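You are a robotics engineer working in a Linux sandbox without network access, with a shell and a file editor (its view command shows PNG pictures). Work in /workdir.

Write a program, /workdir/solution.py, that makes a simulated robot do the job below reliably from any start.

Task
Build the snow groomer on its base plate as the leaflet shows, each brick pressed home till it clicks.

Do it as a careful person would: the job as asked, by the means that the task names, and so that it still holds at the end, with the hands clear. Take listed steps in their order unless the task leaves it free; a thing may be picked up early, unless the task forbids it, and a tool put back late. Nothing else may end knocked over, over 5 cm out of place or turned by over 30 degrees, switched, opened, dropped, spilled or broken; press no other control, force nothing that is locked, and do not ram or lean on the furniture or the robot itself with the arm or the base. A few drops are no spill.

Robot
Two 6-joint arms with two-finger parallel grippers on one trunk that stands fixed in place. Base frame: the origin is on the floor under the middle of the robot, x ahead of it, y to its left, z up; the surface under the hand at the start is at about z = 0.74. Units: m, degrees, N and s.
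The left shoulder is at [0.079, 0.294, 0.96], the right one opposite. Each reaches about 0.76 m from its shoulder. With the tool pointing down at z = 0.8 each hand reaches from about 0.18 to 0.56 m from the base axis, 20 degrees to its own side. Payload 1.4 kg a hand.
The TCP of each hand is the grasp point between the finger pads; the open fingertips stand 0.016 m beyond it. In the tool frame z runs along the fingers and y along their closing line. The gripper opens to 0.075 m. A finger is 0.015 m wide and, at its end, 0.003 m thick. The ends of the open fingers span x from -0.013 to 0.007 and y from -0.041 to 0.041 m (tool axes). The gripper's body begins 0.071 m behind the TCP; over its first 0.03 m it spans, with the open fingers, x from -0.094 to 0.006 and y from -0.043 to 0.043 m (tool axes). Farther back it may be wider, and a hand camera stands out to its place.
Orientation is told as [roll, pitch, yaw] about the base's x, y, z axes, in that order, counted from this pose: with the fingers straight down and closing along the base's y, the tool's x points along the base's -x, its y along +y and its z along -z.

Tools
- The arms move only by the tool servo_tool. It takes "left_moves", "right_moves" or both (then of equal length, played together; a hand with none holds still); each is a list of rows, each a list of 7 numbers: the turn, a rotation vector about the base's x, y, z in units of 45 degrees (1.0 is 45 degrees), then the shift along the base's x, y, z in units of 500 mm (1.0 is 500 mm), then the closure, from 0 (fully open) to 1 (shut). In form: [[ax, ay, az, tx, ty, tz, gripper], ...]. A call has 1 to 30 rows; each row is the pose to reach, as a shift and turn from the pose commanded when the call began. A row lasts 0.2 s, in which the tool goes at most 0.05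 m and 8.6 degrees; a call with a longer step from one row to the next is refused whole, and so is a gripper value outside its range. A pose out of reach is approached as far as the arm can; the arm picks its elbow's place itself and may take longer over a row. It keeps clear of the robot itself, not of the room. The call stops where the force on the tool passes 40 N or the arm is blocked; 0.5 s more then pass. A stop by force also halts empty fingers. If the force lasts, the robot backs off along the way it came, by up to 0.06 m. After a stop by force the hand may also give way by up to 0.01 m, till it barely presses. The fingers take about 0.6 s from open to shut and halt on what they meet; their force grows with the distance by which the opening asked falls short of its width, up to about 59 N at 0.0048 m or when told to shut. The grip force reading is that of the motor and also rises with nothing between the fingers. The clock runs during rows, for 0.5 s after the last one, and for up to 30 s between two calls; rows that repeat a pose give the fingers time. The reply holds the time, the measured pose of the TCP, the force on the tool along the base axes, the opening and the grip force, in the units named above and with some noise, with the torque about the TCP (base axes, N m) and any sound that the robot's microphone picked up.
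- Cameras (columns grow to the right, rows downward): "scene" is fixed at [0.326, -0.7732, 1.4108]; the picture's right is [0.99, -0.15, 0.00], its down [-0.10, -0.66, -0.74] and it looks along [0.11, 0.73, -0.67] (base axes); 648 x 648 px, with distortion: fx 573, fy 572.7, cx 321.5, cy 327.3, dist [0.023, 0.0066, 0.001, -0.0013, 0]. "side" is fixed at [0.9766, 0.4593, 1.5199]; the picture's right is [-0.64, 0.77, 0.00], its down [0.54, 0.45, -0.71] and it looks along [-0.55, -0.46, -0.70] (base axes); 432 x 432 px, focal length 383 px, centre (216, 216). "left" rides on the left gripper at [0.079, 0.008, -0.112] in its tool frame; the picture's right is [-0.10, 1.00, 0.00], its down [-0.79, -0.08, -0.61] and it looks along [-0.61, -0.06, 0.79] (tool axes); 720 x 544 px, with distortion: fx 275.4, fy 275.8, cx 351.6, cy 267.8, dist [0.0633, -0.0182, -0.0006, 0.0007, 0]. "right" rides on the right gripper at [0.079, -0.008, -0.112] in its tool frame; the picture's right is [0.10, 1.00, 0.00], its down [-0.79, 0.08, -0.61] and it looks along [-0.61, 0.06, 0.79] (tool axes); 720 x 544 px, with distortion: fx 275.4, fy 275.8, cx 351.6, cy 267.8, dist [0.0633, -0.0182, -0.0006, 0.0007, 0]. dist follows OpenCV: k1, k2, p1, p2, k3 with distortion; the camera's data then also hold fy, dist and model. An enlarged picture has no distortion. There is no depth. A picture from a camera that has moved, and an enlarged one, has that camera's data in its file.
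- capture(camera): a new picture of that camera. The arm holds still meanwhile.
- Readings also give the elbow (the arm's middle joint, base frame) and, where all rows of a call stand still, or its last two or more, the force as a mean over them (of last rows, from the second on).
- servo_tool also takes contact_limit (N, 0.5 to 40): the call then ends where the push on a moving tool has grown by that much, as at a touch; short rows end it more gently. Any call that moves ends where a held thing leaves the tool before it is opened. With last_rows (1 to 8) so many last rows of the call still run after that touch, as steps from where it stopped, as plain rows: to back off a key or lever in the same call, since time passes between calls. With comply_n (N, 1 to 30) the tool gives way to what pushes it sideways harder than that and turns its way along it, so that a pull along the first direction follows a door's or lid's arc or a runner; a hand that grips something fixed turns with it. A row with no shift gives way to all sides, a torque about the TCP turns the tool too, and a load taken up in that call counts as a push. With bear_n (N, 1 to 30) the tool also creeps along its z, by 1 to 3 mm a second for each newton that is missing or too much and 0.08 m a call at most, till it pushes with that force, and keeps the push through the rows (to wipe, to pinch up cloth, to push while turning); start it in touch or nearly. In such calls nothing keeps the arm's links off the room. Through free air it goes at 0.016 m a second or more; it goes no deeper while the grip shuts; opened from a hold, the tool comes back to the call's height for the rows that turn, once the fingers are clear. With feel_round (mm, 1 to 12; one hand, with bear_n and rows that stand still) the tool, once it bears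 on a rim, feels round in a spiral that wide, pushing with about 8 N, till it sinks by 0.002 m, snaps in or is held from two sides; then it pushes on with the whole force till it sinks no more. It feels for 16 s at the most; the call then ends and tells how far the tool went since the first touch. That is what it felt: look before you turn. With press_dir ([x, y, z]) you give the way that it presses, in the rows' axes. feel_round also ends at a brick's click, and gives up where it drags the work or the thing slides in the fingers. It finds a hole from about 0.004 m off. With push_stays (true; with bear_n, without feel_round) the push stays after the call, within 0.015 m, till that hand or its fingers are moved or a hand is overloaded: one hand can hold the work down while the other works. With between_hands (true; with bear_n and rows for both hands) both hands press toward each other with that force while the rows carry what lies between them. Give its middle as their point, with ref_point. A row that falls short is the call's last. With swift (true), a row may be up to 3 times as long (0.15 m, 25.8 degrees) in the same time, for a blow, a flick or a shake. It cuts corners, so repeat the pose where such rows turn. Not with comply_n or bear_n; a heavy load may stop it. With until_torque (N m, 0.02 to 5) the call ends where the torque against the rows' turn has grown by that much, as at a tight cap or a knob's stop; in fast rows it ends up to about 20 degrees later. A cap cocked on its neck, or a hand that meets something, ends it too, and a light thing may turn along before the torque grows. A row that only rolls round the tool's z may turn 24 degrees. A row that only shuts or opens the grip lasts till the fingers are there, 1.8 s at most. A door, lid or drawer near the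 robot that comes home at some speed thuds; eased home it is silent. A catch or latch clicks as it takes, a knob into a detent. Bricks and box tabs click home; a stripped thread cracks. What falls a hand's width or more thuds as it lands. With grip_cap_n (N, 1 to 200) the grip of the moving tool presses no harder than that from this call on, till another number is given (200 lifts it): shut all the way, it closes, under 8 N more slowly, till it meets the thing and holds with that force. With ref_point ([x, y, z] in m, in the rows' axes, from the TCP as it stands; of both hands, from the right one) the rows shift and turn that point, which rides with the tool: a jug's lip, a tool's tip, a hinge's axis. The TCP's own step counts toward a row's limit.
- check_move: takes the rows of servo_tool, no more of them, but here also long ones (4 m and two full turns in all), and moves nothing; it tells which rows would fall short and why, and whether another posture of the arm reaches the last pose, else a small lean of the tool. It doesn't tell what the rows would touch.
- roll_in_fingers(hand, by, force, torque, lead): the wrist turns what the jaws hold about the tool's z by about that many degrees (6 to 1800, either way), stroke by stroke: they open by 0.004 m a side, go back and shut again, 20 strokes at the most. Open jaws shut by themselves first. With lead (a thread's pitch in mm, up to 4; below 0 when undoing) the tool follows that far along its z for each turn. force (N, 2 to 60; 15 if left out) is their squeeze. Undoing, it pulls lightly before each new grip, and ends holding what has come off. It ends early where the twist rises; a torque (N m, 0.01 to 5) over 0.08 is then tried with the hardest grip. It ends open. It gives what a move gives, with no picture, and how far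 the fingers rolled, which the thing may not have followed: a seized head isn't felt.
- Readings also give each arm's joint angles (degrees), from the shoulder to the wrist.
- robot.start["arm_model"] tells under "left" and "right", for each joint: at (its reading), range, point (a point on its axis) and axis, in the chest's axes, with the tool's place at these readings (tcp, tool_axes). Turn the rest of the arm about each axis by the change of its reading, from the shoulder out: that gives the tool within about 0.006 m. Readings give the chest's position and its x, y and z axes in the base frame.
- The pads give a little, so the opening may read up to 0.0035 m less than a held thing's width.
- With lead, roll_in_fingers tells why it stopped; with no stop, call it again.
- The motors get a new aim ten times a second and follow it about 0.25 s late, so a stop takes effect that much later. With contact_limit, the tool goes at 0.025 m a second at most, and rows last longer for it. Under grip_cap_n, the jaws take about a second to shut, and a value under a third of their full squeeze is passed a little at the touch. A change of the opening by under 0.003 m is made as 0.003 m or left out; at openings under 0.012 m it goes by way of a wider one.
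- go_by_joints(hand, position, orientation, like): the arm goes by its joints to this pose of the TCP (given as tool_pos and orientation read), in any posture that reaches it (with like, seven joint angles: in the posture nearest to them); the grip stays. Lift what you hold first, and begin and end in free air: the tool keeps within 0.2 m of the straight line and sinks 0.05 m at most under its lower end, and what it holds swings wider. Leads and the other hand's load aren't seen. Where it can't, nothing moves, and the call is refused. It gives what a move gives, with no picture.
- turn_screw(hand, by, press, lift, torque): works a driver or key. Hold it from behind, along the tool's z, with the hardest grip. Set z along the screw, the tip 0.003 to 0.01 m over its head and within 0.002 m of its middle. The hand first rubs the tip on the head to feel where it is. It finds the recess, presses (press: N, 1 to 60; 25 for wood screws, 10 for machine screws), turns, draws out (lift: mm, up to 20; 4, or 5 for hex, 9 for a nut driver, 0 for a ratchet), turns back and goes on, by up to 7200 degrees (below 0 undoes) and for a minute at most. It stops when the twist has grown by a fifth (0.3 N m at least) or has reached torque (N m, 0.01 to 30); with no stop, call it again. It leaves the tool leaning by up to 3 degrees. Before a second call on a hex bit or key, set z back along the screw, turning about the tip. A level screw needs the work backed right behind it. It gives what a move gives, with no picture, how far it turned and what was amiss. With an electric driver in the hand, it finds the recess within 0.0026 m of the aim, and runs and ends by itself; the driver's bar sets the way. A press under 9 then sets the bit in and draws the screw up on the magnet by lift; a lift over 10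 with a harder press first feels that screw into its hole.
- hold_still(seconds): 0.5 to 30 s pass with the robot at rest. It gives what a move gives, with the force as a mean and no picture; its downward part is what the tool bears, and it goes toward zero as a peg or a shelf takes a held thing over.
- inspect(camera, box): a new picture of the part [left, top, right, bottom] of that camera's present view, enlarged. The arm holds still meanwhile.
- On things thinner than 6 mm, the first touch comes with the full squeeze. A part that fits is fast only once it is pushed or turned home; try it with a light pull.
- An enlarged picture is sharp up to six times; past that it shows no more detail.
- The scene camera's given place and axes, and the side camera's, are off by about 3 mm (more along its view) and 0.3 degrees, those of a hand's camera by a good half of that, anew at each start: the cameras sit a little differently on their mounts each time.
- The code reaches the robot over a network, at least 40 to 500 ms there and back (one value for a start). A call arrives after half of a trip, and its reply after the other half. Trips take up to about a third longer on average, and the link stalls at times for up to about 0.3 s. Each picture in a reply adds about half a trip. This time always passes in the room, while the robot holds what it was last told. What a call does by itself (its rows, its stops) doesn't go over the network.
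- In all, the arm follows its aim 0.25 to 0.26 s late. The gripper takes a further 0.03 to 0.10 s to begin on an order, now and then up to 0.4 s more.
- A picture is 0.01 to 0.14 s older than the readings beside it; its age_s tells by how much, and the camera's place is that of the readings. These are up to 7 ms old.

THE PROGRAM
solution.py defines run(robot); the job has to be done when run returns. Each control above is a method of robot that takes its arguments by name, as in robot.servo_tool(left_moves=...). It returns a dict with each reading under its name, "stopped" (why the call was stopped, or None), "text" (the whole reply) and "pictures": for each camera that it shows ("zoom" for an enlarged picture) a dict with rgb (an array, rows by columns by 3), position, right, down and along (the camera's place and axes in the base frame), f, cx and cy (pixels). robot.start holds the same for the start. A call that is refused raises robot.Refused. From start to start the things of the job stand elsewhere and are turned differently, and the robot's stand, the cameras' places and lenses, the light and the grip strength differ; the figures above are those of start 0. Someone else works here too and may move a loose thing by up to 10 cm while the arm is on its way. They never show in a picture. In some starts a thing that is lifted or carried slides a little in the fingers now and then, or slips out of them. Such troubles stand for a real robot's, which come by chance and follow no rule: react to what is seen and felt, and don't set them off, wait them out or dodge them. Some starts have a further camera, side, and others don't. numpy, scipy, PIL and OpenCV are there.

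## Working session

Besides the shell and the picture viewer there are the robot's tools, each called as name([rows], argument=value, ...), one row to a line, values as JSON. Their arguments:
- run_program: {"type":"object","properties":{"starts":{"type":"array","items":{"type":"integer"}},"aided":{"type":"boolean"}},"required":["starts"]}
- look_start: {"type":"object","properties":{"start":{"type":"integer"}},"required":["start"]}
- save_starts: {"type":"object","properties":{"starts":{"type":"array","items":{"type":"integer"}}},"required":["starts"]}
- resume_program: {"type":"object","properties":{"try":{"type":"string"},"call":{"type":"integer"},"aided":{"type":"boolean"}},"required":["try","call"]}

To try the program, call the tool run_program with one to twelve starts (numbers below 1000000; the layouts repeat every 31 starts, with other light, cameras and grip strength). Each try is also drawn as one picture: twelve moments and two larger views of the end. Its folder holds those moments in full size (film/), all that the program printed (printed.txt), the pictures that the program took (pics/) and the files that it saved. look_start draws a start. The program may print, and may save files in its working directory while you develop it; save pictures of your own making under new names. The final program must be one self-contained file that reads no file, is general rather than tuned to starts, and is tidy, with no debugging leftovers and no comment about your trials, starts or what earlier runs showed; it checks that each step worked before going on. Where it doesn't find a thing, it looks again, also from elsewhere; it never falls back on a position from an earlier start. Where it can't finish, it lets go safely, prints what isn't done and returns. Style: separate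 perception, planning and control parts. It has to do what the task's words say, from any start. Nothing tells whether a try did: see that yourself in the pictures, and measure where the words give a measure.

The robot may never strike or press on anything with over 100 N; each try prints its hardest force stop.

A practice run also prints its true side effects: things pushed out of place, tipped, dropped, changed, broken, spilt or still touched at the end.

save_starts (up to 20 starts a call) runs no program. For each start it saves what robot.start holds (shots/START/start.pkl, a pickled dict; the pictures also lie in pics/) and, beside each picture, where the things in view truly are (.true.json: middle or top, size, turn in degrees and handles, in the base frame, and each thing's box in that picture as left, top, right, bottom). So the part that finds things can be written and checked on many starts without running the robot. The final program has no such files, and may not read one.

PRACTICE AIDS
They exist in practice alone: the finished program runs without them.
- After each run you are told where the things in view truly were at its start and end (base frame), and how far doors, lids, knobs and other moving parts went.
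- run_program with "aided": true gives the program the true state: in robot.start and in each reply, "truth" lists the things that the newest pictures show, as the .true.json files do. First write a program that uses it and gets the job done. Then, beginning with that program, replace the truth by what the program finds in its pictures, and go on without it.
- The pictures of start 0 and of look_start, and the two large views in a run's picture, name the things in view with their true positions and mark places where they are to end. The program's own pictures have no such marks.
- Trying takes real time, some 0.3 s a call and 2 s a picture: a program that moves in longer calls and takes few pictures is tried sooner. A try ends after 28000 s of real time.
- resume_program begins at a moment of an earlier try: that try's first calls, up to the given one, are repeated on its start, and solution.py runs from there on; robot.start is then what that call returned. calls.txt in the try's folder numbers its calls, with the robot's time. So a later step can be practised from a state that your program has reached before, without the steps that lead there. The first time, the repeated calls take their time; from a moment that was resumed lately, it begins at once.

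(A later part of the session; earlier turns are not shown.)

View /workdir/view/sheet0.png

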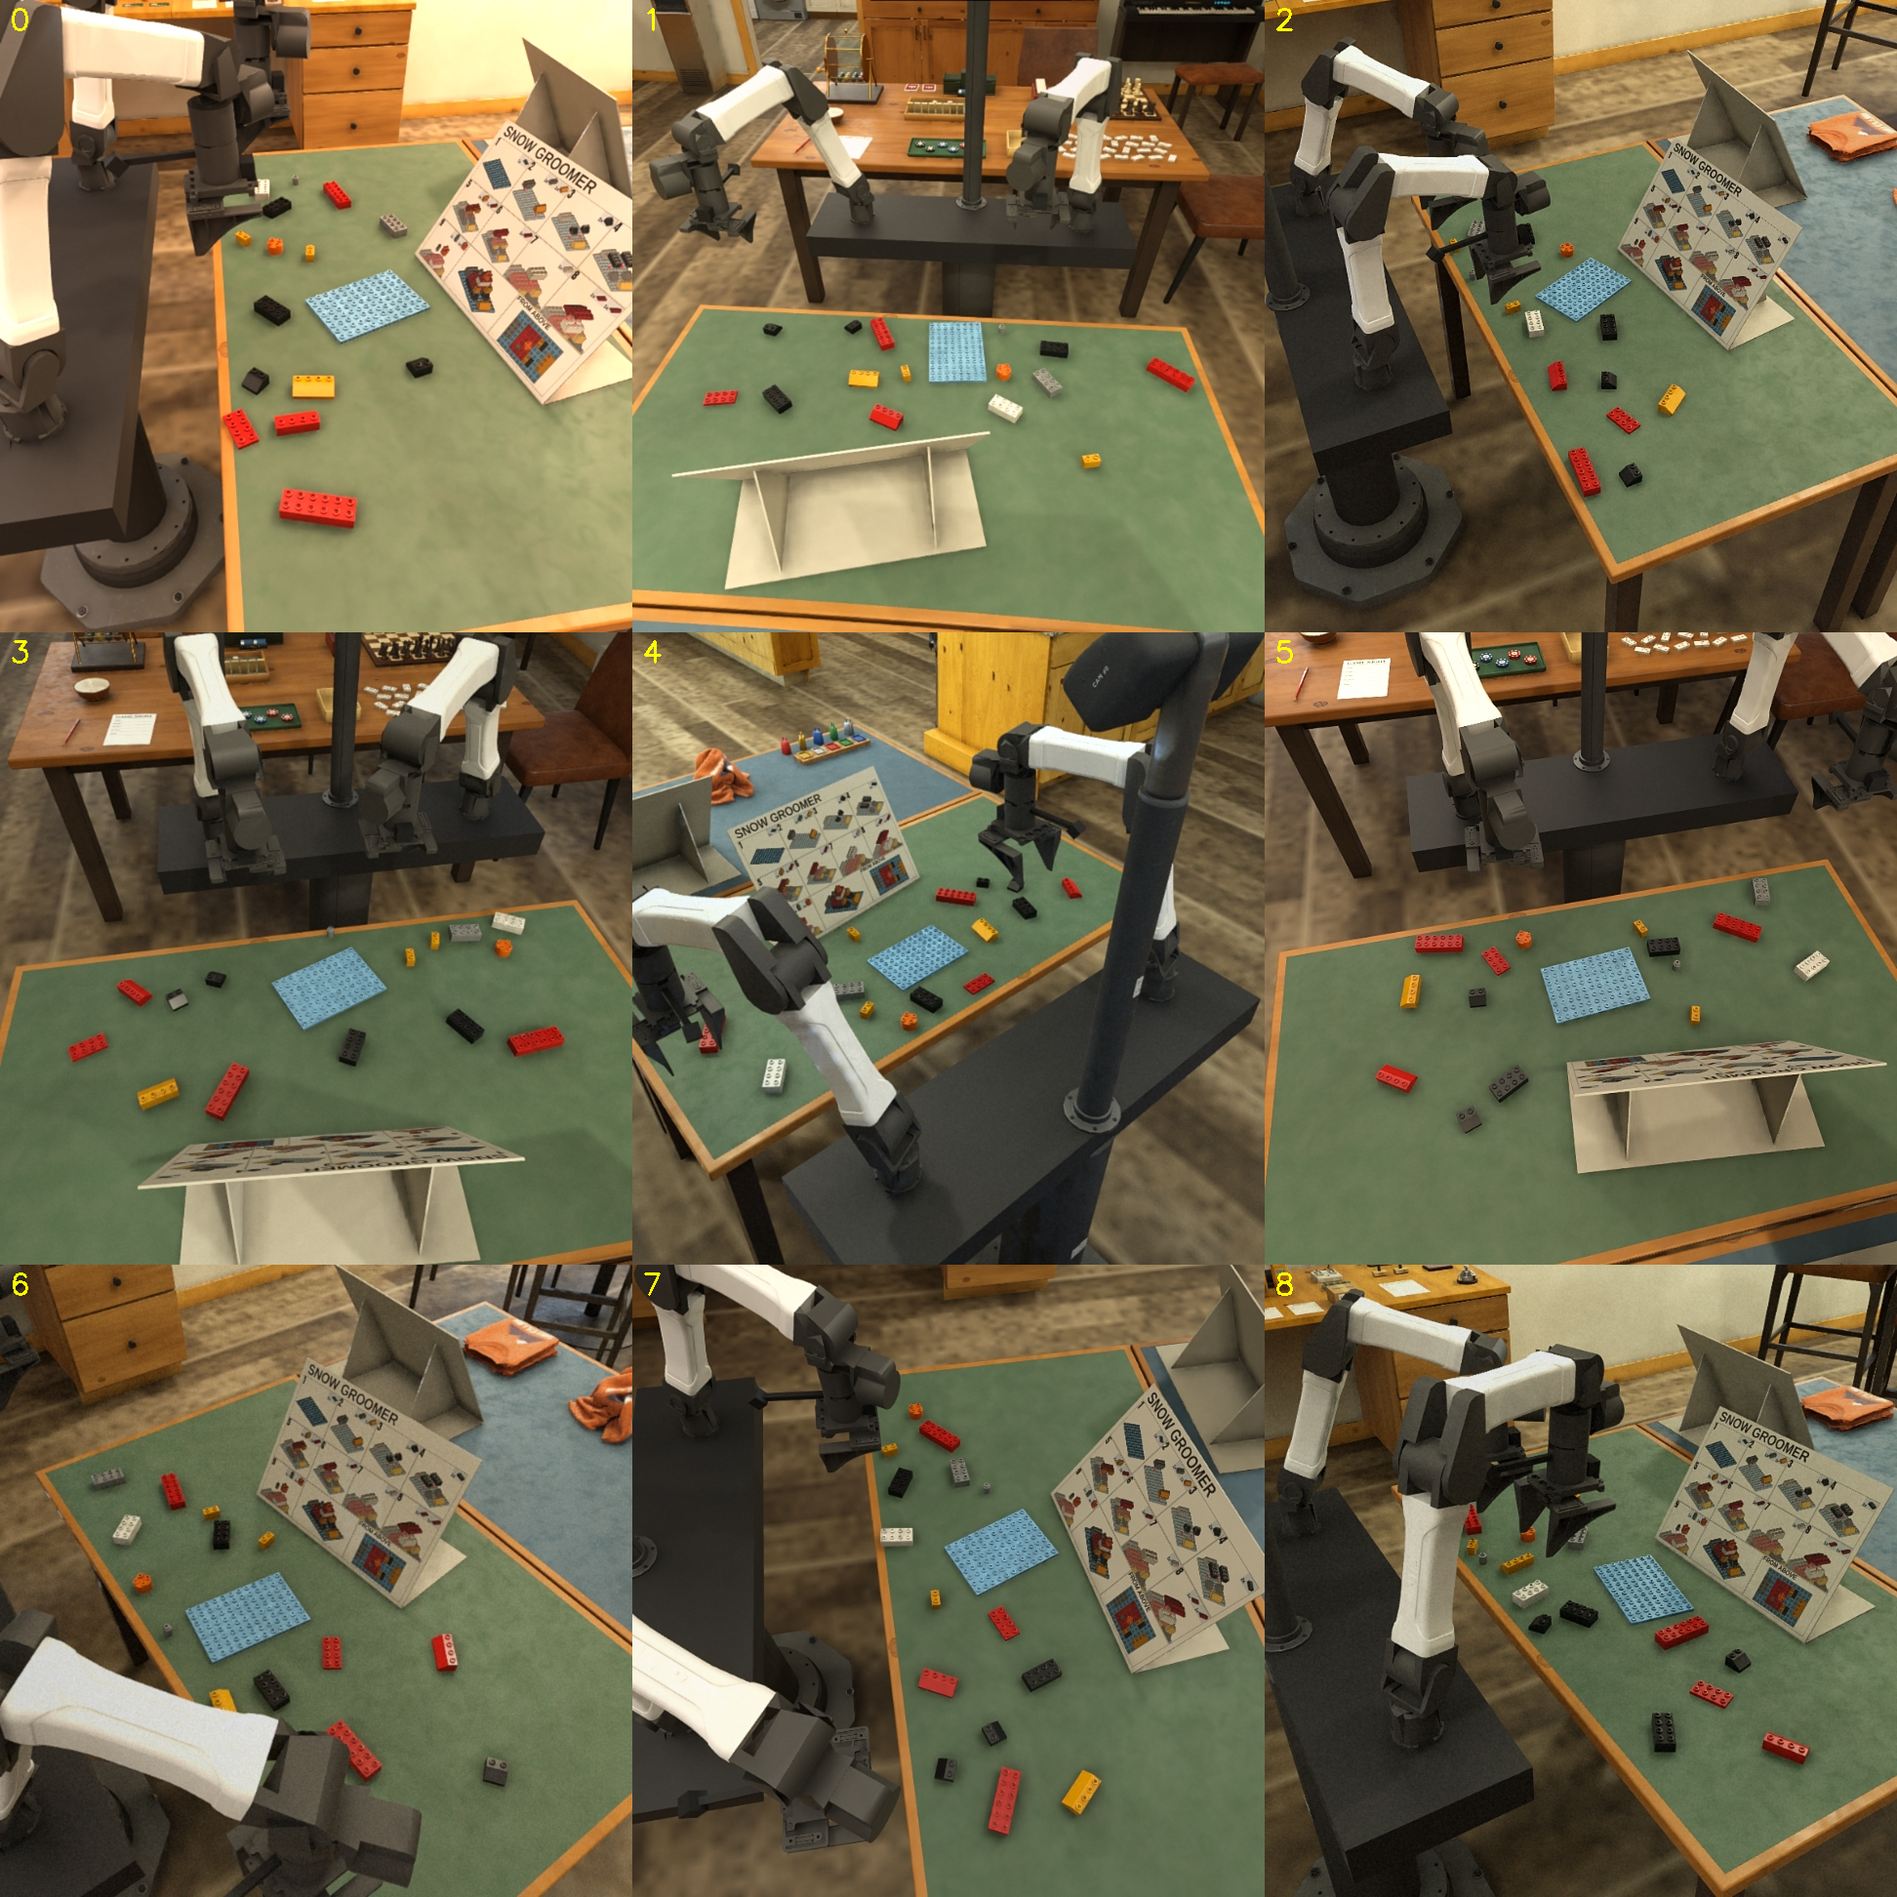

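```bash
cd /workdir; cat > solution.py <<'E'
import numpy as np, cv2
def run(robot):
    r=robot.inspect(camera='scene', box=[390,130,648,388])
    print(r['text']); print(r['pictures']['zoom']['rgb'].shape, {k:v for k,v in r['pictures']['zoom'].items() if k!='rgb'})
    # turn right hand so that camera faces leaflet
    p=np.array(robot.start['right_tool_pos'])
    goal=np.array([0.60,-0.12,1.12])
    n=14
    d=(goal-p)/0.5
    rows=[[0,-70/45*(i+1)/n,0,*(d*(i+1)/n),0] for i in range(n)]
    r=robot.servo_tool(right_moves=rows)
    print(r['text'], r['pictures'].keys())
    r=robot.capture(camera='right')
    print(r['text'])
E
python3 -c "
import pickle
d=pickle.load(open('shots/8/start.pkl','rb'));print(d['text'])"
```

```text
time_s: 0.0
left_tool_pos: [0.3226, 0.0921, 0.9553]
left_orientation: [0.1, -0.4, -0.2]
left_contact_force: [-0.4, -0.8, 0.1]
left_wrist_torque: [0.01, 0.0, -0.03]
left_opening: 0.075
left_grasp_force: 0.0
left_joint angles: [34.3, 21.5, 0.0, 84.4, 73.7, 90.3, 34.1]
left_elbow: [0.1569, 0.2338, 1.206]
right_tool_pos: [0.3117, -0.155, 1.0231]
right_orientation: [2.7, -5.2, 0.2]
right_contact_force: [0.6, 0.2, 0.4]
right_wrist_torque: [-0.01, -0.06, 0.02]
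right_opening: 0.075
right_grasp_force: 0.0
right_joint angles: [26.1, 8.0, 0.0, 85.6, 80.6, 89.8, 25.8]
right_elbow: [0.1109, -0.2749, 1.2211]
chest position: [-0.0, 0.0001, 0.9601]
chest axes: [[1.0, -0.0002, 0.0], [0.0002, 1.0, 0.0], [0.0, 0.0, 1.0]]
```

run_program(starts=[8], aided=true)

```text
start 8: the program ran to its end; ended at 4 s after 3 calls; force stops 0; side effects: none; picture: runs/003_start8/film.png
truly, at the start (base frame, m): light blue base plate middle [0.596, -0.054, 0.745], turned -100.0 degrees; yellow two-by-four sloped brick middle [0.425, 0.142, 0.752], turned 99.0 degrees; grey two-by-four brick middle [0.579, 0.157, 0.752], turned 48.0 degrees; black two-by-two sloped brick middle [0.614, -0.318, 0.752], turned -79.0 degrees; black two-by-two sloped brick middle [0.372, -0.055, 0.752], turned 126.0 degrees; black two-by-four brick middle [0.408, -0.388, 0.752], turned 59.0 degrees; black two-by-four brick middle [0.446, -0.068, 0.752], turned -62.0 degrees; red two-by-six brick middle [0.414, 0.343, 0.752], turned 76.0 degrees; yellow one-by-two brick middle [0.657, 0.314, 0.752], turned 106.0 degrees; yellow one-by-two brick middle [0.371, 0.239, 0.752], turned -126.0 degrees; red two-by-six brick middle [0.577, -0.209, 0.752], turned 180.0 degrees; white two-by-four brick middle [0.399, 0.031, 0.752], turned -168.0 degrees; red two-by-four sloped brick middle [0.551, -0.504, 0.752], turned 29.0 degrees; red two-by-four building plate middle [0.528, -0.355, 0.745], turned -66.0 degrees; orange round brick middle [0.493, 0.223, 0.752], turned 169.0 degrees; grey round brick middle [0.372, 0.187, 0.752], turned 170.0 degrees
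truly, at the end (base frame, m): light blue base plate middle [0.596, -0.054, 0.745], turned -100.0 degrees; yellow two-by-four sloped brick middle [0.425, 0.142, 0.752], turned 99.0 degrees; grey two-by-four brick middle [0.579, 0.157, 0.752], turned 48.0 degrees; black two-by-two sloped brick middle [0.614, -0.318, 0.752], turned -79.0 degrees; black two-by-two sloped brick middle [0.372, -0.055, 0.752], turned 126.0 degrees; black two-by-four brick middle [0.408, -0.388, 0.752], turned 59.0 degrees; black two-by-four brick middle [0.446, -0.068, 0.752], turned -62.0 degrees; red two-by-six brick middle [0.414, 0.343, 0.752], turned 76.0 degrees; yellow one-by-two brick middle [0.657, 0.314, 0.752], turned 106.0 degrees; yellow one-by-two brick middle [0.371, 0.239, 0.752], turned -126.0 degrees; red two-by-six brick middle [0.577, -0.209, 0.752], turned 180.0 degrees; white two-by-four brick middle [0.399, 0.031, 0.752], turned -168.0 degrees; red two-by-four sloped brick middle [0.551, -0.504, 0.752], turned 29.0 degrees; red two-by-four building plate middle [0.528, -0.355, 0.745], turned -66.0 degrees; orange round brick middle [0.493, 0.223, 0.752], turned 169.0 degrees; grey round brick middle [0.372, 0.187, 0.752], turned 170.0 degrees
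2.51 times; it has an f, cx and cy of its own
(648, 648, 3) {'position': array([-0.1247, -1.0367,  1.6189]), 'right': array([ 0.8612, -0.5083,  0.    ]), 'down': array([-0.2964, -0.5021, -0.8124]), 'along': array([ 0.413 ,  0.6996, -0.5831]), 'f': 1995.8, 'cx': -171.2, 'cy': 495.4, 'age_s': 0.05}
time_s: 3.7
left_tool_pos: [0.3226, 0.0921, 0.9553]
left_orientation: [0.1, -0.5, -0.2]
left_contact_force: [0.1, -0.1, 0.2]
left_wrist_torque: [0.01, 0.03, 0.0]
left_opening: 0.075
left_grasp_force: 0.1
left_joint angles: [34.3, 21.5, 0.0, 84.4, 73.7, 90.3, 34.1]
left_elbow: [0.1569, 0.2338, 1.206]
right_tool_pos: [0.5988, -0.1187, 1.1213]
right_orientation: [3.4, -75.4, -0.4]
right_contact_force: [1.1, 1.4, 1.4]
right_wrist_torque: [0.01, 0.01, -0.04]
right_opening: 0.075
right_grasp_force: 0.1
right_joint angles: [23.9, 18.3, 0.0, 82.0, 5.3, 110.0, 6.3]
right_elbow: [0.154, -0.2581, 1.2112]
right joints allow a turn about the tool's z of: [110.0, -120.0]
chest position: [-0.0, 0.0001, 0.9601]
chest axes: [[1.0, 0.0, 0.0], [0.0, 1.0, 0.0], [0.0, 0.0, 1.0]] dict_keys([])
taken
```

```bash
cd /workdir; ls -R runs/003_start8; cat runs/003_start8/calls.txt
```

```text
runs/003_start8:
calls.txt
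film
film.png
pics
printed.txt
solution.py

runs/003_start8/film:
00_0s.png
01_0s.png
02_0s.png
03_0s.png
04_0s.png
05_0s.png
06_4s.png
07_4s.png
08_4s.png
09_4s.png
10_4s.png
11_4s.png

runs/003_start8/pics:
000_left.json
000_left.png
000_right.json
000_right.png
000_scene.json
000_scene.png
000_side.json
000_side.png
001_zoom.json
001_zoom.png
003_right.json
003_right.png
1 0.1 s inspect
2 3.7 s servo_tool
3 3.8 s capture
```

View /workdir/runs/003_start8/pics/001_zoom.png

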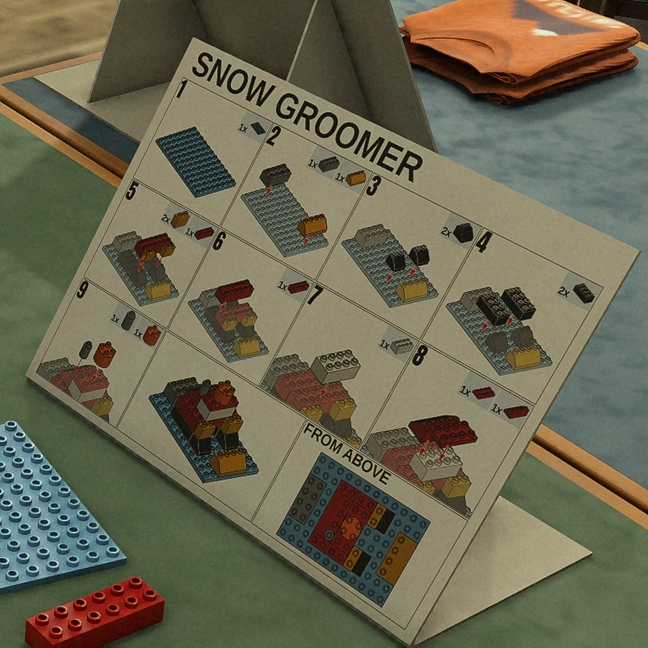

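View /workdir/runs/003_start8/pics/003_right.png

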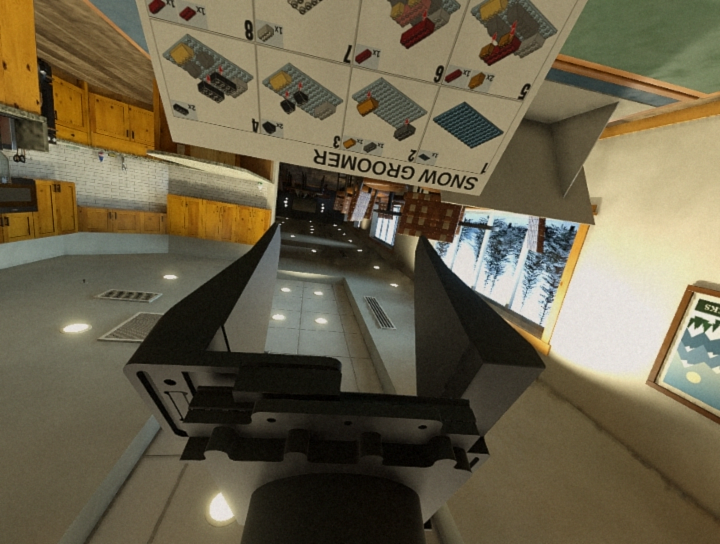

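```bash
cd /workdir; cat > solution.py <<'E'
import numpy as np, cv2
def run(robot):
    p=np.array(robot.start['right_tool_pos'])
    goal=np.array([0.62,-0.10,1.03])
    n=14
    d=(goal-p)/0.5
    rows=[[0,-40/45*(i+1)/n,0,*(d*(i+1)/n),0] for i in range(n)]
    r=robot.servo_tool(right_moves=rows)
    print(r['text'], r['pictures'].keys())
    r=robot.capture(camera='right')
    for y in (0,70,140):
        for x in range(110,560,90):
            robot.inspect(camera='right', box=[x,y,x+120,y+90])
E
```

```text
(no output)
```

run_program(starts=[8], aided=true)

```text
start 8: the program ran to its end; ended at 9 s after 17 calls; force stops 0; side effects: none; picture: runs/004_start8/film.png
truly, at the start (base frame, m): light blue base plate middle [0.596, -0.054, 0.745], turned -100.0 degrees; yellow two-by-four sloped brick middle [0.425, 0.142, 0.752], turned 99.0 degrees; grey two-by-four brick middle [0.579, 0.157, 0.752], turned 48.0 degrees; black two-by-two sloped brick middle [0.614, -0.318, 0.752], turned -79.0 degrees; black two-by-two sloped brick middle [0.372, -0.055, 0.752], turned 126.0 degrees; black two-by-four brick middle [0.408, -0.388, 0.752], turned 59.0 degrees; black two-by-four brick middle [0.446, -0.068, 0.752], turned -62.0 degrees; red two-by-six brick middle [0.414, 0.343, 0.752], turned 76.0 degrees; yellow one-by-two brick middle [0.657, 0.314, 0.752], turned 106.0 degrees; yellow one-by-two brick middle [0.371, 0.239, 0.752], turned -126.0 degrees; red two-by-six brick middle [0.577, -0.209, 0.752], turned 180.0 degrees; white two-by-four brick middle [0.399, 0.031, 0.752], turned -168.0 degrees; red two-by-four sloped brick middle [0.551, -0.504, 0.752], turned 29.0 degrees; red two-by-four building plate middle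 [0.528, -0.355, 0.745], turned -66.0 degrees; orange round brick middle [0.493, 0.223, 0.752], turned 169.0 degrees; grey round brick middle [0.372, 0.187, 0.752], turned 170.0 degrees
truly, at the end (base frame, m): light blue base plate middle [0.596, -0.054, 0.745], turned -100.0 degrees; yellow two-by-four sloped brick middle [0.425, 0.142, 0.752], turned 99.0 degrees; grey two-by-four brick middle [0.579, 0.157, 0.752], turned 48.0 degrees; black two-by-two sloped brick middle [0.614, -0.318, 0.752], turned -79.0 degrees; black two-by-two sloped brick middle [0.372, -0.055, 0.752], turned 126.0 degrees; black two-by-four brick middle [0.408, -0.388, 0.752], turned 59.0 degrees; black two-by-four brick middle [0.446, -0.068, 0.752], turned -62.0 degrees; red two-by-six brick middle [0.414, 0.343, 0.752], turned 76.0 degrees; yellow one-by-two brick middle [0.657, 0.314, 0.752], turned 106.0 degrees; yellow one-by-two brick middle [0.371, 0.239, 0.752], turned -126.0 degrees; red two-by-six brick middle [0.577, -0.209, 0.752], turned 180.0 degrees; white two-by-four brick middle [0.399, 0.031, 0.752], turned -168.0 degrees; red two-by-four sloped brick middle [0.551, -0.504, 0.752], turned 29.0 degrees; red two-by-four building plate middle [0.528, -0.355, 0.745], turned -66.0 degrees; orange round brick middle [0.493, 0.223, 0.752], turned 169.0 degrees; grey round brick middle [0.372, 0.187, 0.752], turned 170.0 degrees
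time_s: 3.5
left_tool_pos: [0.3226, 0.0921, 0.9553]
left_orientation: [0.1, -0.5, -0.2]
left_contact_force: [-0.2, 0.0, 0.2]
left_wrist_torque: [0.01, 0.01, 0.0]
left_opening: 0.075
left_grasp_force: 0.1
left_joint angles: [34.3, 21.5, 0.0, 84.4, 73.7, 90.3, 34.1]
left_elbow: [0.1569, 0.2338, 1.206]
right_tool_pos: [0.618, -0.0985, 1.0174]
right_orientation: [2.2, -43.9, 0.7]
right_contact_force: [-29.9, -11.6, -18.7]
right_wrist_torque: [0.06, -0.08, -0.03]
right_opening: 0.075
right_grasp_force: 0.1
right_joint angles: [22.2, 55.6, 0.0, 21.5, 60.6, 102.6, 15.7]
right_elbow: [0.28, -0.2101, 1.1092]
right joints allow a turn about the tool's z of: [10.0, 0.0]
chest position: [-0.0, 0.0001, 0.9601]
chest axes: [[1.0, 0.0, 0.0], [0.0, 1.0, 0.0], [0.0, 0.0, 1.0]] dict_keys([])
```

```bash
cd /workdir; ls runs/004_start8/pics; cat runs/004_start8/pics/003_zoom.json
```

```text
000_left.json
000_left.png
000_right.json
000_right.png
000_scene.json
000_scene.png
000_side.json
000_side.png
002_right.json
002_right.png
003_zoom.json
003_zoom.png
004_zoom.json
004_zoom.png
006_zoom.json
006_zoom.png
007_zoom.json
007_zoom.png
008_zoom.json
008_zoom.png
009_zoom.json
009_zoom.png
010_zoom.json
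010_zoom.png
011_zoom.json
011_zoom.png
012_zoom.json
012_zoom.png
013_zoom.json
013_zoom.png
014_zoom.json
014_zoom.png
015_zoom.json
015_zoom.png
016_zoom.json
016_zoom.png
017_zoom.json
017_zoom.png
018_zoom.json
018_zoom.png
{"position": [0.4826, -0.1119, 1.0284], "right": [-0.1145, 0.9923, -0.0472], "down": [0.1684, 0.0662, 0.9835], "along": [0.9791, 0.1046, -0.1746], "f": 1729.8, "cx": 1450.8, "cy": 1607.3, "age_s": 0.022}
```

View /workdir/runs/004_start8/pics/002_right.png

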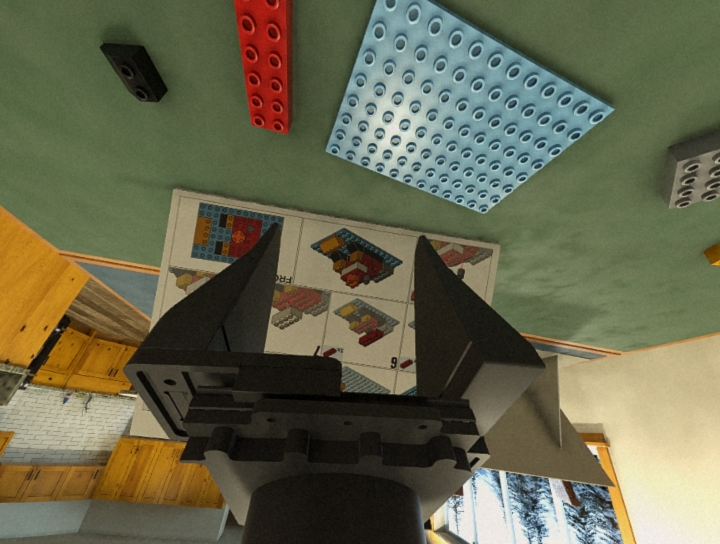

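```bash
cd /workdir; cat > solution.py <<'E'
import numpy as np, cv2
def run(robot):
    p=np.array(robot.start['right_tool_pos'])
    goal=np.array([0.62,-0.08,1.02])
    n=14
    d=(goal-p)/0.5
    rows=[[0,-72/45*(i+1)/n,0,*(d*(i+1)/n),0] for i in range(n)]
    r=robot.servo_tool(right_moves=rows)
    r=robot.capture(camera='right')
    for y in (0,70,140):
        for x in range(110,560,90):
            robot.inspect(camera='right', box=[x,y,x+120,y+90])
E
```

```text
(no output)
```

run_program(starts=[8], aided=true)

```text
start 8: the program ran to its end; ended at 7 s after 17 calls; force stops 0; side effects: none; picture: runs/005_start8/film.png
truly, at the start (base frame, m): light blue base plate middle [0.596, -0.054, 0.745], turned -100.0 degrees; yellow two-by-four sloped brick middle [0.425, 0.142, 0.752], turned 99.0 degrees; grey two-by-four brick middle [0.579, 0.157, 0.752], turned 48.0 degrees; black two-by-two sloped brick middle [0.614, -0.318, 0.752], turned -79.0 degrees; black two-by-two sloped brick middle [0.372, -0.055, 0.752], turned 126.0 degrees; black two-by-four brick middle [0.408, -0.388, 0.752], turned 59.0 degrees; black two-by-four brick middle [0.446, -0.068, 0.752], turned -62.0 degrees; red two-by-six brick middle [0.414, 0.343, 0.752], turned 76.0 degrees; yellow one-by-two brick middle [0.657, 0.314, 0.752], turned 106.0 degrees; yellow one-by-two brick middle [0.371, 0.239, 0.752], turned -126.0 degrees; red two-by-six brick middle [0.577, -0.209, 0.752], turned 180.0 degrees; white two-by-four brick middle [0.399, 0.031, 0.752], turned -168.0 degrees; red two-by-four sloped brick middle [0.551, -0.504, 0.752], turned 29.0 degrees; red two-by-four building plate middle [0.528, -0.355, 0.745], turned -66.0 degrees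; orange round brick middle [0.493, 0.223, 0.752], turned 169.0 degrees; grey round brick middle [0.372, 0.187, 0.752], turned 170.0 degrees
truly, at the end (base frame, m): light blue base plate middle [0.596, -0.054, 0.745], turned -100.0 degrees; yellow two-by-four sloped brick middle [0.425, 0.142, 0.752], turned 99.0 degrees; grey two-by-four brick middle [0.579, 0.157, 0.752], turned 48.0 degrees; black two-by-two sloped brick middle [0.614, -0.318, 0.752], turned -79.0 degrees; black two-by-two sloped brick middle [0.372, -0.055, 0.752], turned 126.0 degrees; black two-by-four brick middle [0.408, -0.388, 0.752], turned 59.0 degrees; black two-by-four brick middle [0.446, -0.068, 0.752], turned -62.0 degrees; red two-by-six brick middle [0.414, 0.343, 0.752], turned 76.0 degrees; yellow one-by-two brick middle [0.657, 0.314, 0.752], turned 106.0 degrees; yellow one-by-two brick middle [0.371, 0.239, 0.752], turned -126.0 degrees; red two-by-six brick middle [0.577, -0.209, 0.752], turned 180.0 degrees; white two-by-four brick middle [0.399, 0.031, 0.752], turned -168.0 degrees; red two-by-four sloped brick middle [0.551, -0.504, 0.752], turned 29.0 degrees; red two-by-four building plate middle [0.528, -0.355, 0.745], turned -66.0 degrees; orange round brick middle [0.493, 0.223, 0.752], turned 169.0 degrees; grey round brick middle [0.372, 0.187, 0.752], turned 170.0 degrees
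```

```bash
cd /workdir; cat > dev/mosaic.py <<'E'
import cv2,json,glob,numpy as np
F=1700;W,H=3800,1900;CX,CY=1900,1700
M=np.zeros((H,W,3),np.uint8)
for f in sorted(glob.glob('runs/005_start8/pics/*zoom.png')):
    j=json.load(open(f[:-3]+'json'));im=cv2.imread(f)
    s=F/j['f']
    A=np.array([[s,0,CX-s*j['cx']],[0,s,CY-s*j['cy']]])
    w=cv2.warpAffine(im,A,(W,H),flags=cv2.INTER_CUBIC);m=cv2.warpAffine(np.ones(im.shape[:2],np.float32),A,(W,H))>0.999
    m=cv2.erode(m.astype(np.uint8),np.ones((5,5)))>0
    M[m]=w[m]
M=M[::-1,::-1]
cv2.imwrite('view/mosaic.png',M)
cv2.imwrite('view/mosaic_s.png',cv2.resize(M,None,fx=.4,fy=.4,interpolation=cv2.INTER_AREA))
E
python3 dev/mosaic.py
```

```text
(no output)
```

View /workdir/view/mosaic_s.png

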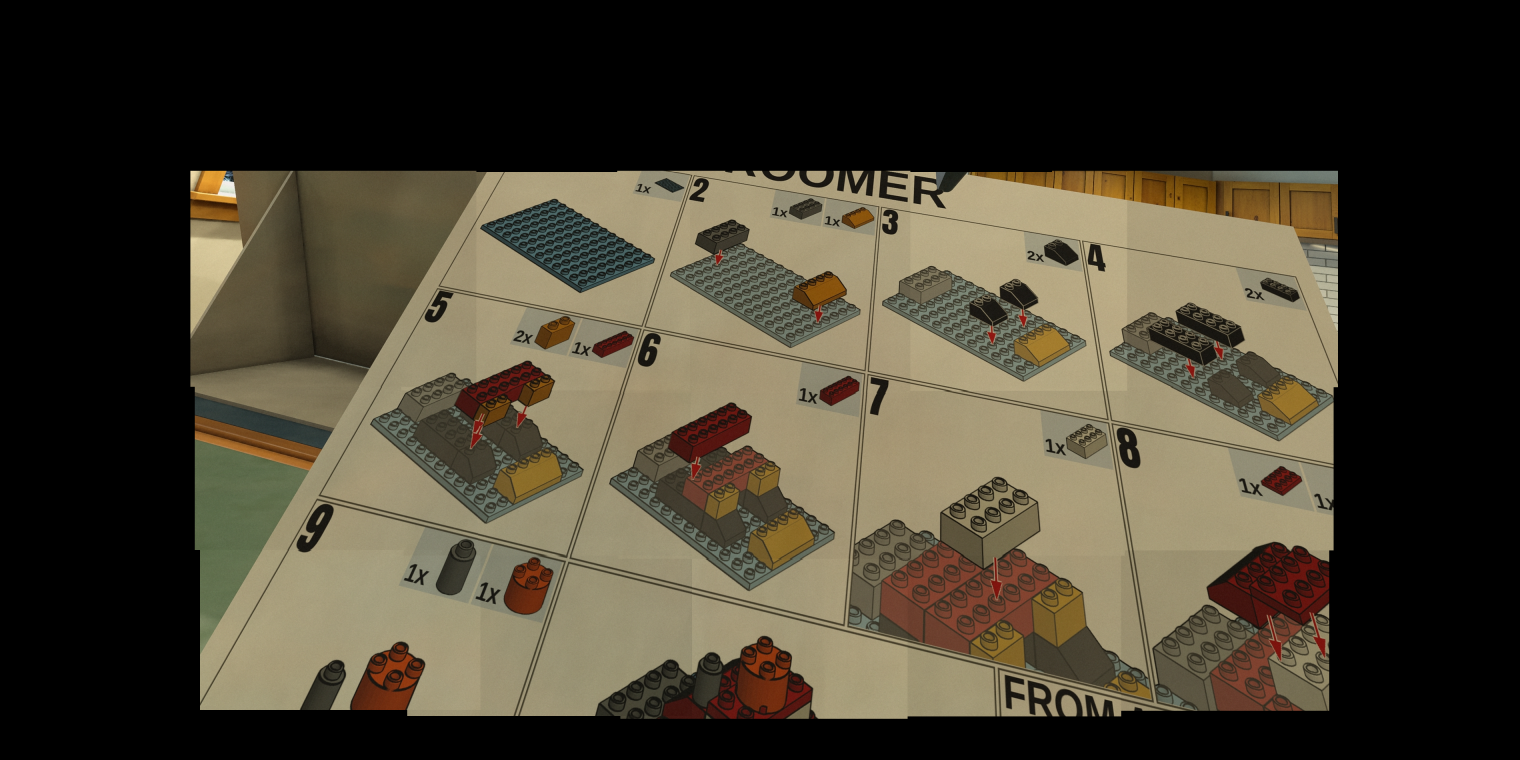

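```bash
cd /workdir; cat > solution.py <<'E'
import numpy as np, cv2
def run(robot):
    p=np.array(robot.start['right_tool_pos'])
    goal=np.array([0.61,-0.16,1.05])
    n=14
    d=(goal-p)/0.5
    rows=[[0,-60/45*(i+1)/n,0,*(d*(i+1)/n),0] for i in range(n)]
    r=robot.servo_tool(right_moves=rows)
    r=robot.capture(camera='right')
    for y in (0,70,140):
        for x in range(150,620,90):
            robot.inspect(camera='right', box=[x,y,x+120,y+90])
E
```

```text
(no output)
```

run_program(starts=[8], aided=true)

```text
start 8: the program ran to its end; ended at 8 s after 20 calls; force stops 0; side effects: none; picture: runs/006_start8/film.png
truly, at the start (base frame, m): light blue base plate middle [0.596, -0.054, 0.745], turned -100.0 degrees; yellow two-by-four sloped brick middle [0.425, 0.142, 0.752], turned 99.0 degrees; grey two-by-four brick middle [0.579, 0.157, 0.752], turned 48.0 degrees; black two-by-two sloped brick middle [0.614, -0.318, 0.752], turned -79.0 degrees; black two-by-two sloped brick middle [0.372, -0.055, 0.752], turned 126.0 degrees; black two-by-four brick middle [0.408, -0.388, 0.752], turned 59.0 degrees; black two-by-four brick middle [0.446, -0.068, 0.752], turned -62.0 degrees; red two-by-six brick middle [0.414, 0.343, 0.752], turned 76.0 degrees; yellow one-by-two brick middle [0.657, 0.314, 0.752], turned 106.0 degrees; yellow one-by-two brick middle [0.371, 0.239, 0.752], turned -126.0 degrees; red two-by-six brick middle [0.577, -0.209, 0.752], turned 180.0 degrees; white two-by-four brick middle [0.399, 0.031, 0.752], turned -168.0 degrees; red two-by-four sloped brick middle [0.551, -0.504, 0.752], turned 29.0 degrees; red two-by-four building plate middle [0.528, -0.355, 0.745], turned -66.0 degrees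; orange round brick middle [0.493, 0.223, 0.752], turned 169.0 degrees; grey round brick middle [0.372, 0.187, 0.752], turned 170.0 degrees
truly, at the end (base frame, m): light blue base plate middle [0.596, -0.054, 0.745], turned -100.0 degrees; yellow two-by-four sloped brick middle [0.425, 0.142, 0.752], turned 99.0 degrees; grey two-by-four brick middle [0.579, 0.157, 0.752], turned 48.0 degrees; black two-by-two sloped brick middle [0.614, -0.318, 0.752], turned -79.0 degrees; black two-by-two sloped brick middle [0.372, -0.055, 0.752], turned 126.0 degrees; black two-by-four brick middle [0.408, -0.388, 0.752], turned 59.0 degrees; black two-by-four brick middle [0.446, -0.068, 0.752], turned -62.0 degrees; red two-by-six brick middle [0.414, 0.343, 0.752], turned 76.0 degrees; yellow one-by-two brick middle [0.657, 0.314, 0.752], turned 106.0 degrees; yellow one-by-two brick middle [0.371, 0.239, 0.752], turned -126.0 degrees; red two-by-six brick middle [0.577, -0.209, 0.752], turned 180.0 degrees; white two-by-four brick middle [0.399, 0.031, 0.752], turned -168.0 degrees; red two-by-four sloped brick middle [0.551, -0.504, 0.752], turned 29.0 degrees; red two-by-four building plate middle [0.528, -0.355, 0.745], turned -66.0 degrees; orange round brick middle [0.493, 0.223, 0.752], turned 169.0 degrees; grey round brick middle [0.372, 0.187, 0.752], turned 170.0 degrees
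```

```bash
cd /workdir; sed -i 's/005_start8/006_start8/' dev/mosaic.py; python3 dev/mosaic.py
```

```text
(no output)
```

View /workdir/view/mosaic_s.png

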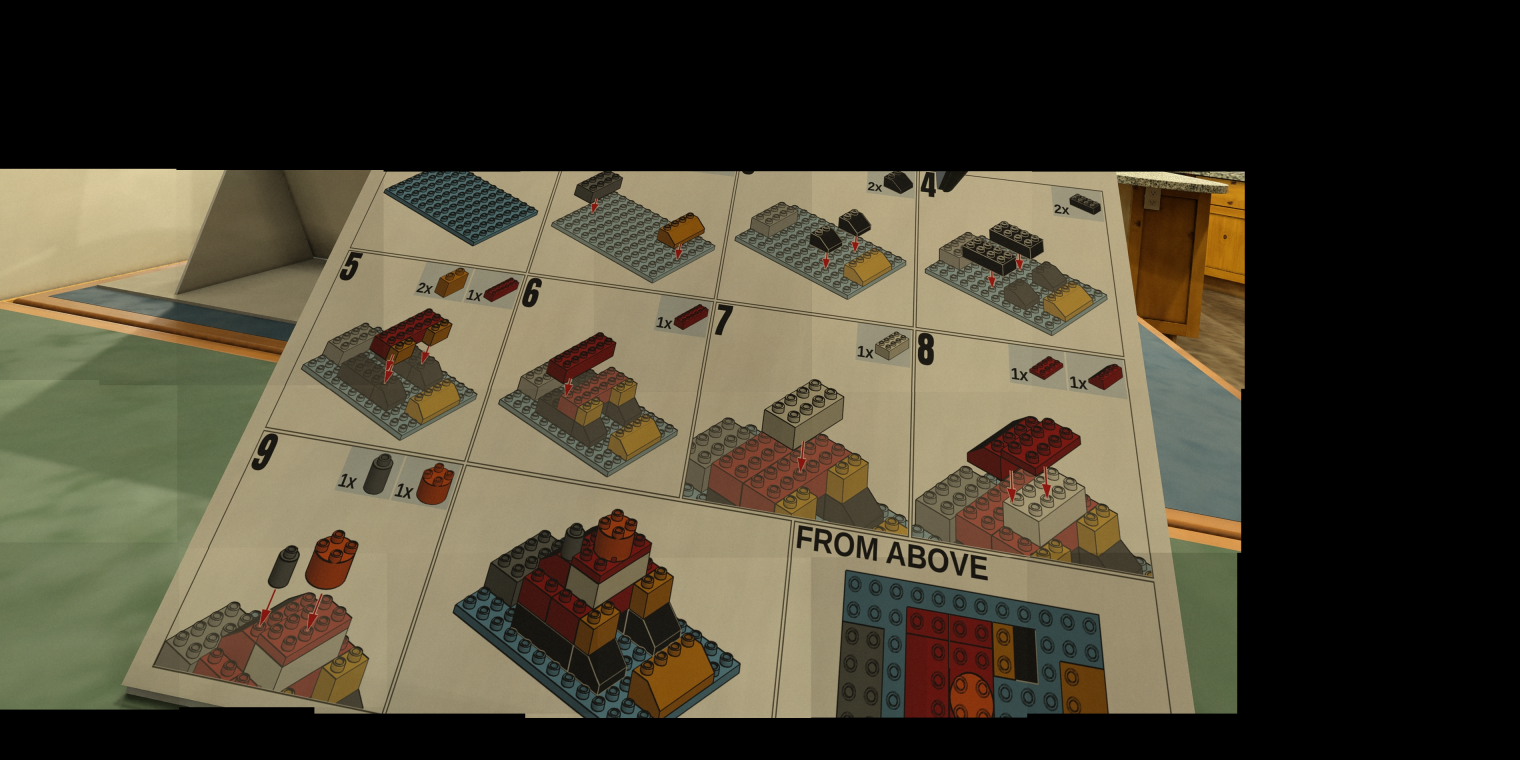

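```bash
cd /workdir; cat > dev/rect.py <<'E'
import cv2,numpy as np
M=cv2.imread('view/mosaic.png')
src=np.float32([[348,252],[1124,360],[1153,578],[265,428]])*2.5
dst=np.float32([[0,500],[2400,500],[2400,1030],[0,1030]])
H=cv2.getPerspectiveTransform(src,dst)
R=cv2.warpPerspective(M,H,(2420,1600),flags=cv2.INTER_CUBIC)
R=(255*(R/255.)**0.7).astype(np.uint8)
cv2.imwrite('view/rect.png',R)
cv2.imwrite('view/rect_a.png',R[500:1600,0:1250])
cv2.imwrite('view/rect_b.png',R[0:1500,1200:])
im=cv2.imread('runs/003_start8/pics/001_zoom.png')
H=cv2.getPerspectiveTransform(np.float32([[322,452],[432,518],[392,612],[279,533]]),np.float32([[30,30],[750,30],[750,510],[30,510]]))
cv2.imwrite('view/rect_c.png',(255*(cv2.warpPerspective(im,H,(780,540),flags=cv2.INTER_CUBIC)/255.)**.7).astype(np.uint8))
E
python3 dev/rect.py
```

```text
(no output)
```

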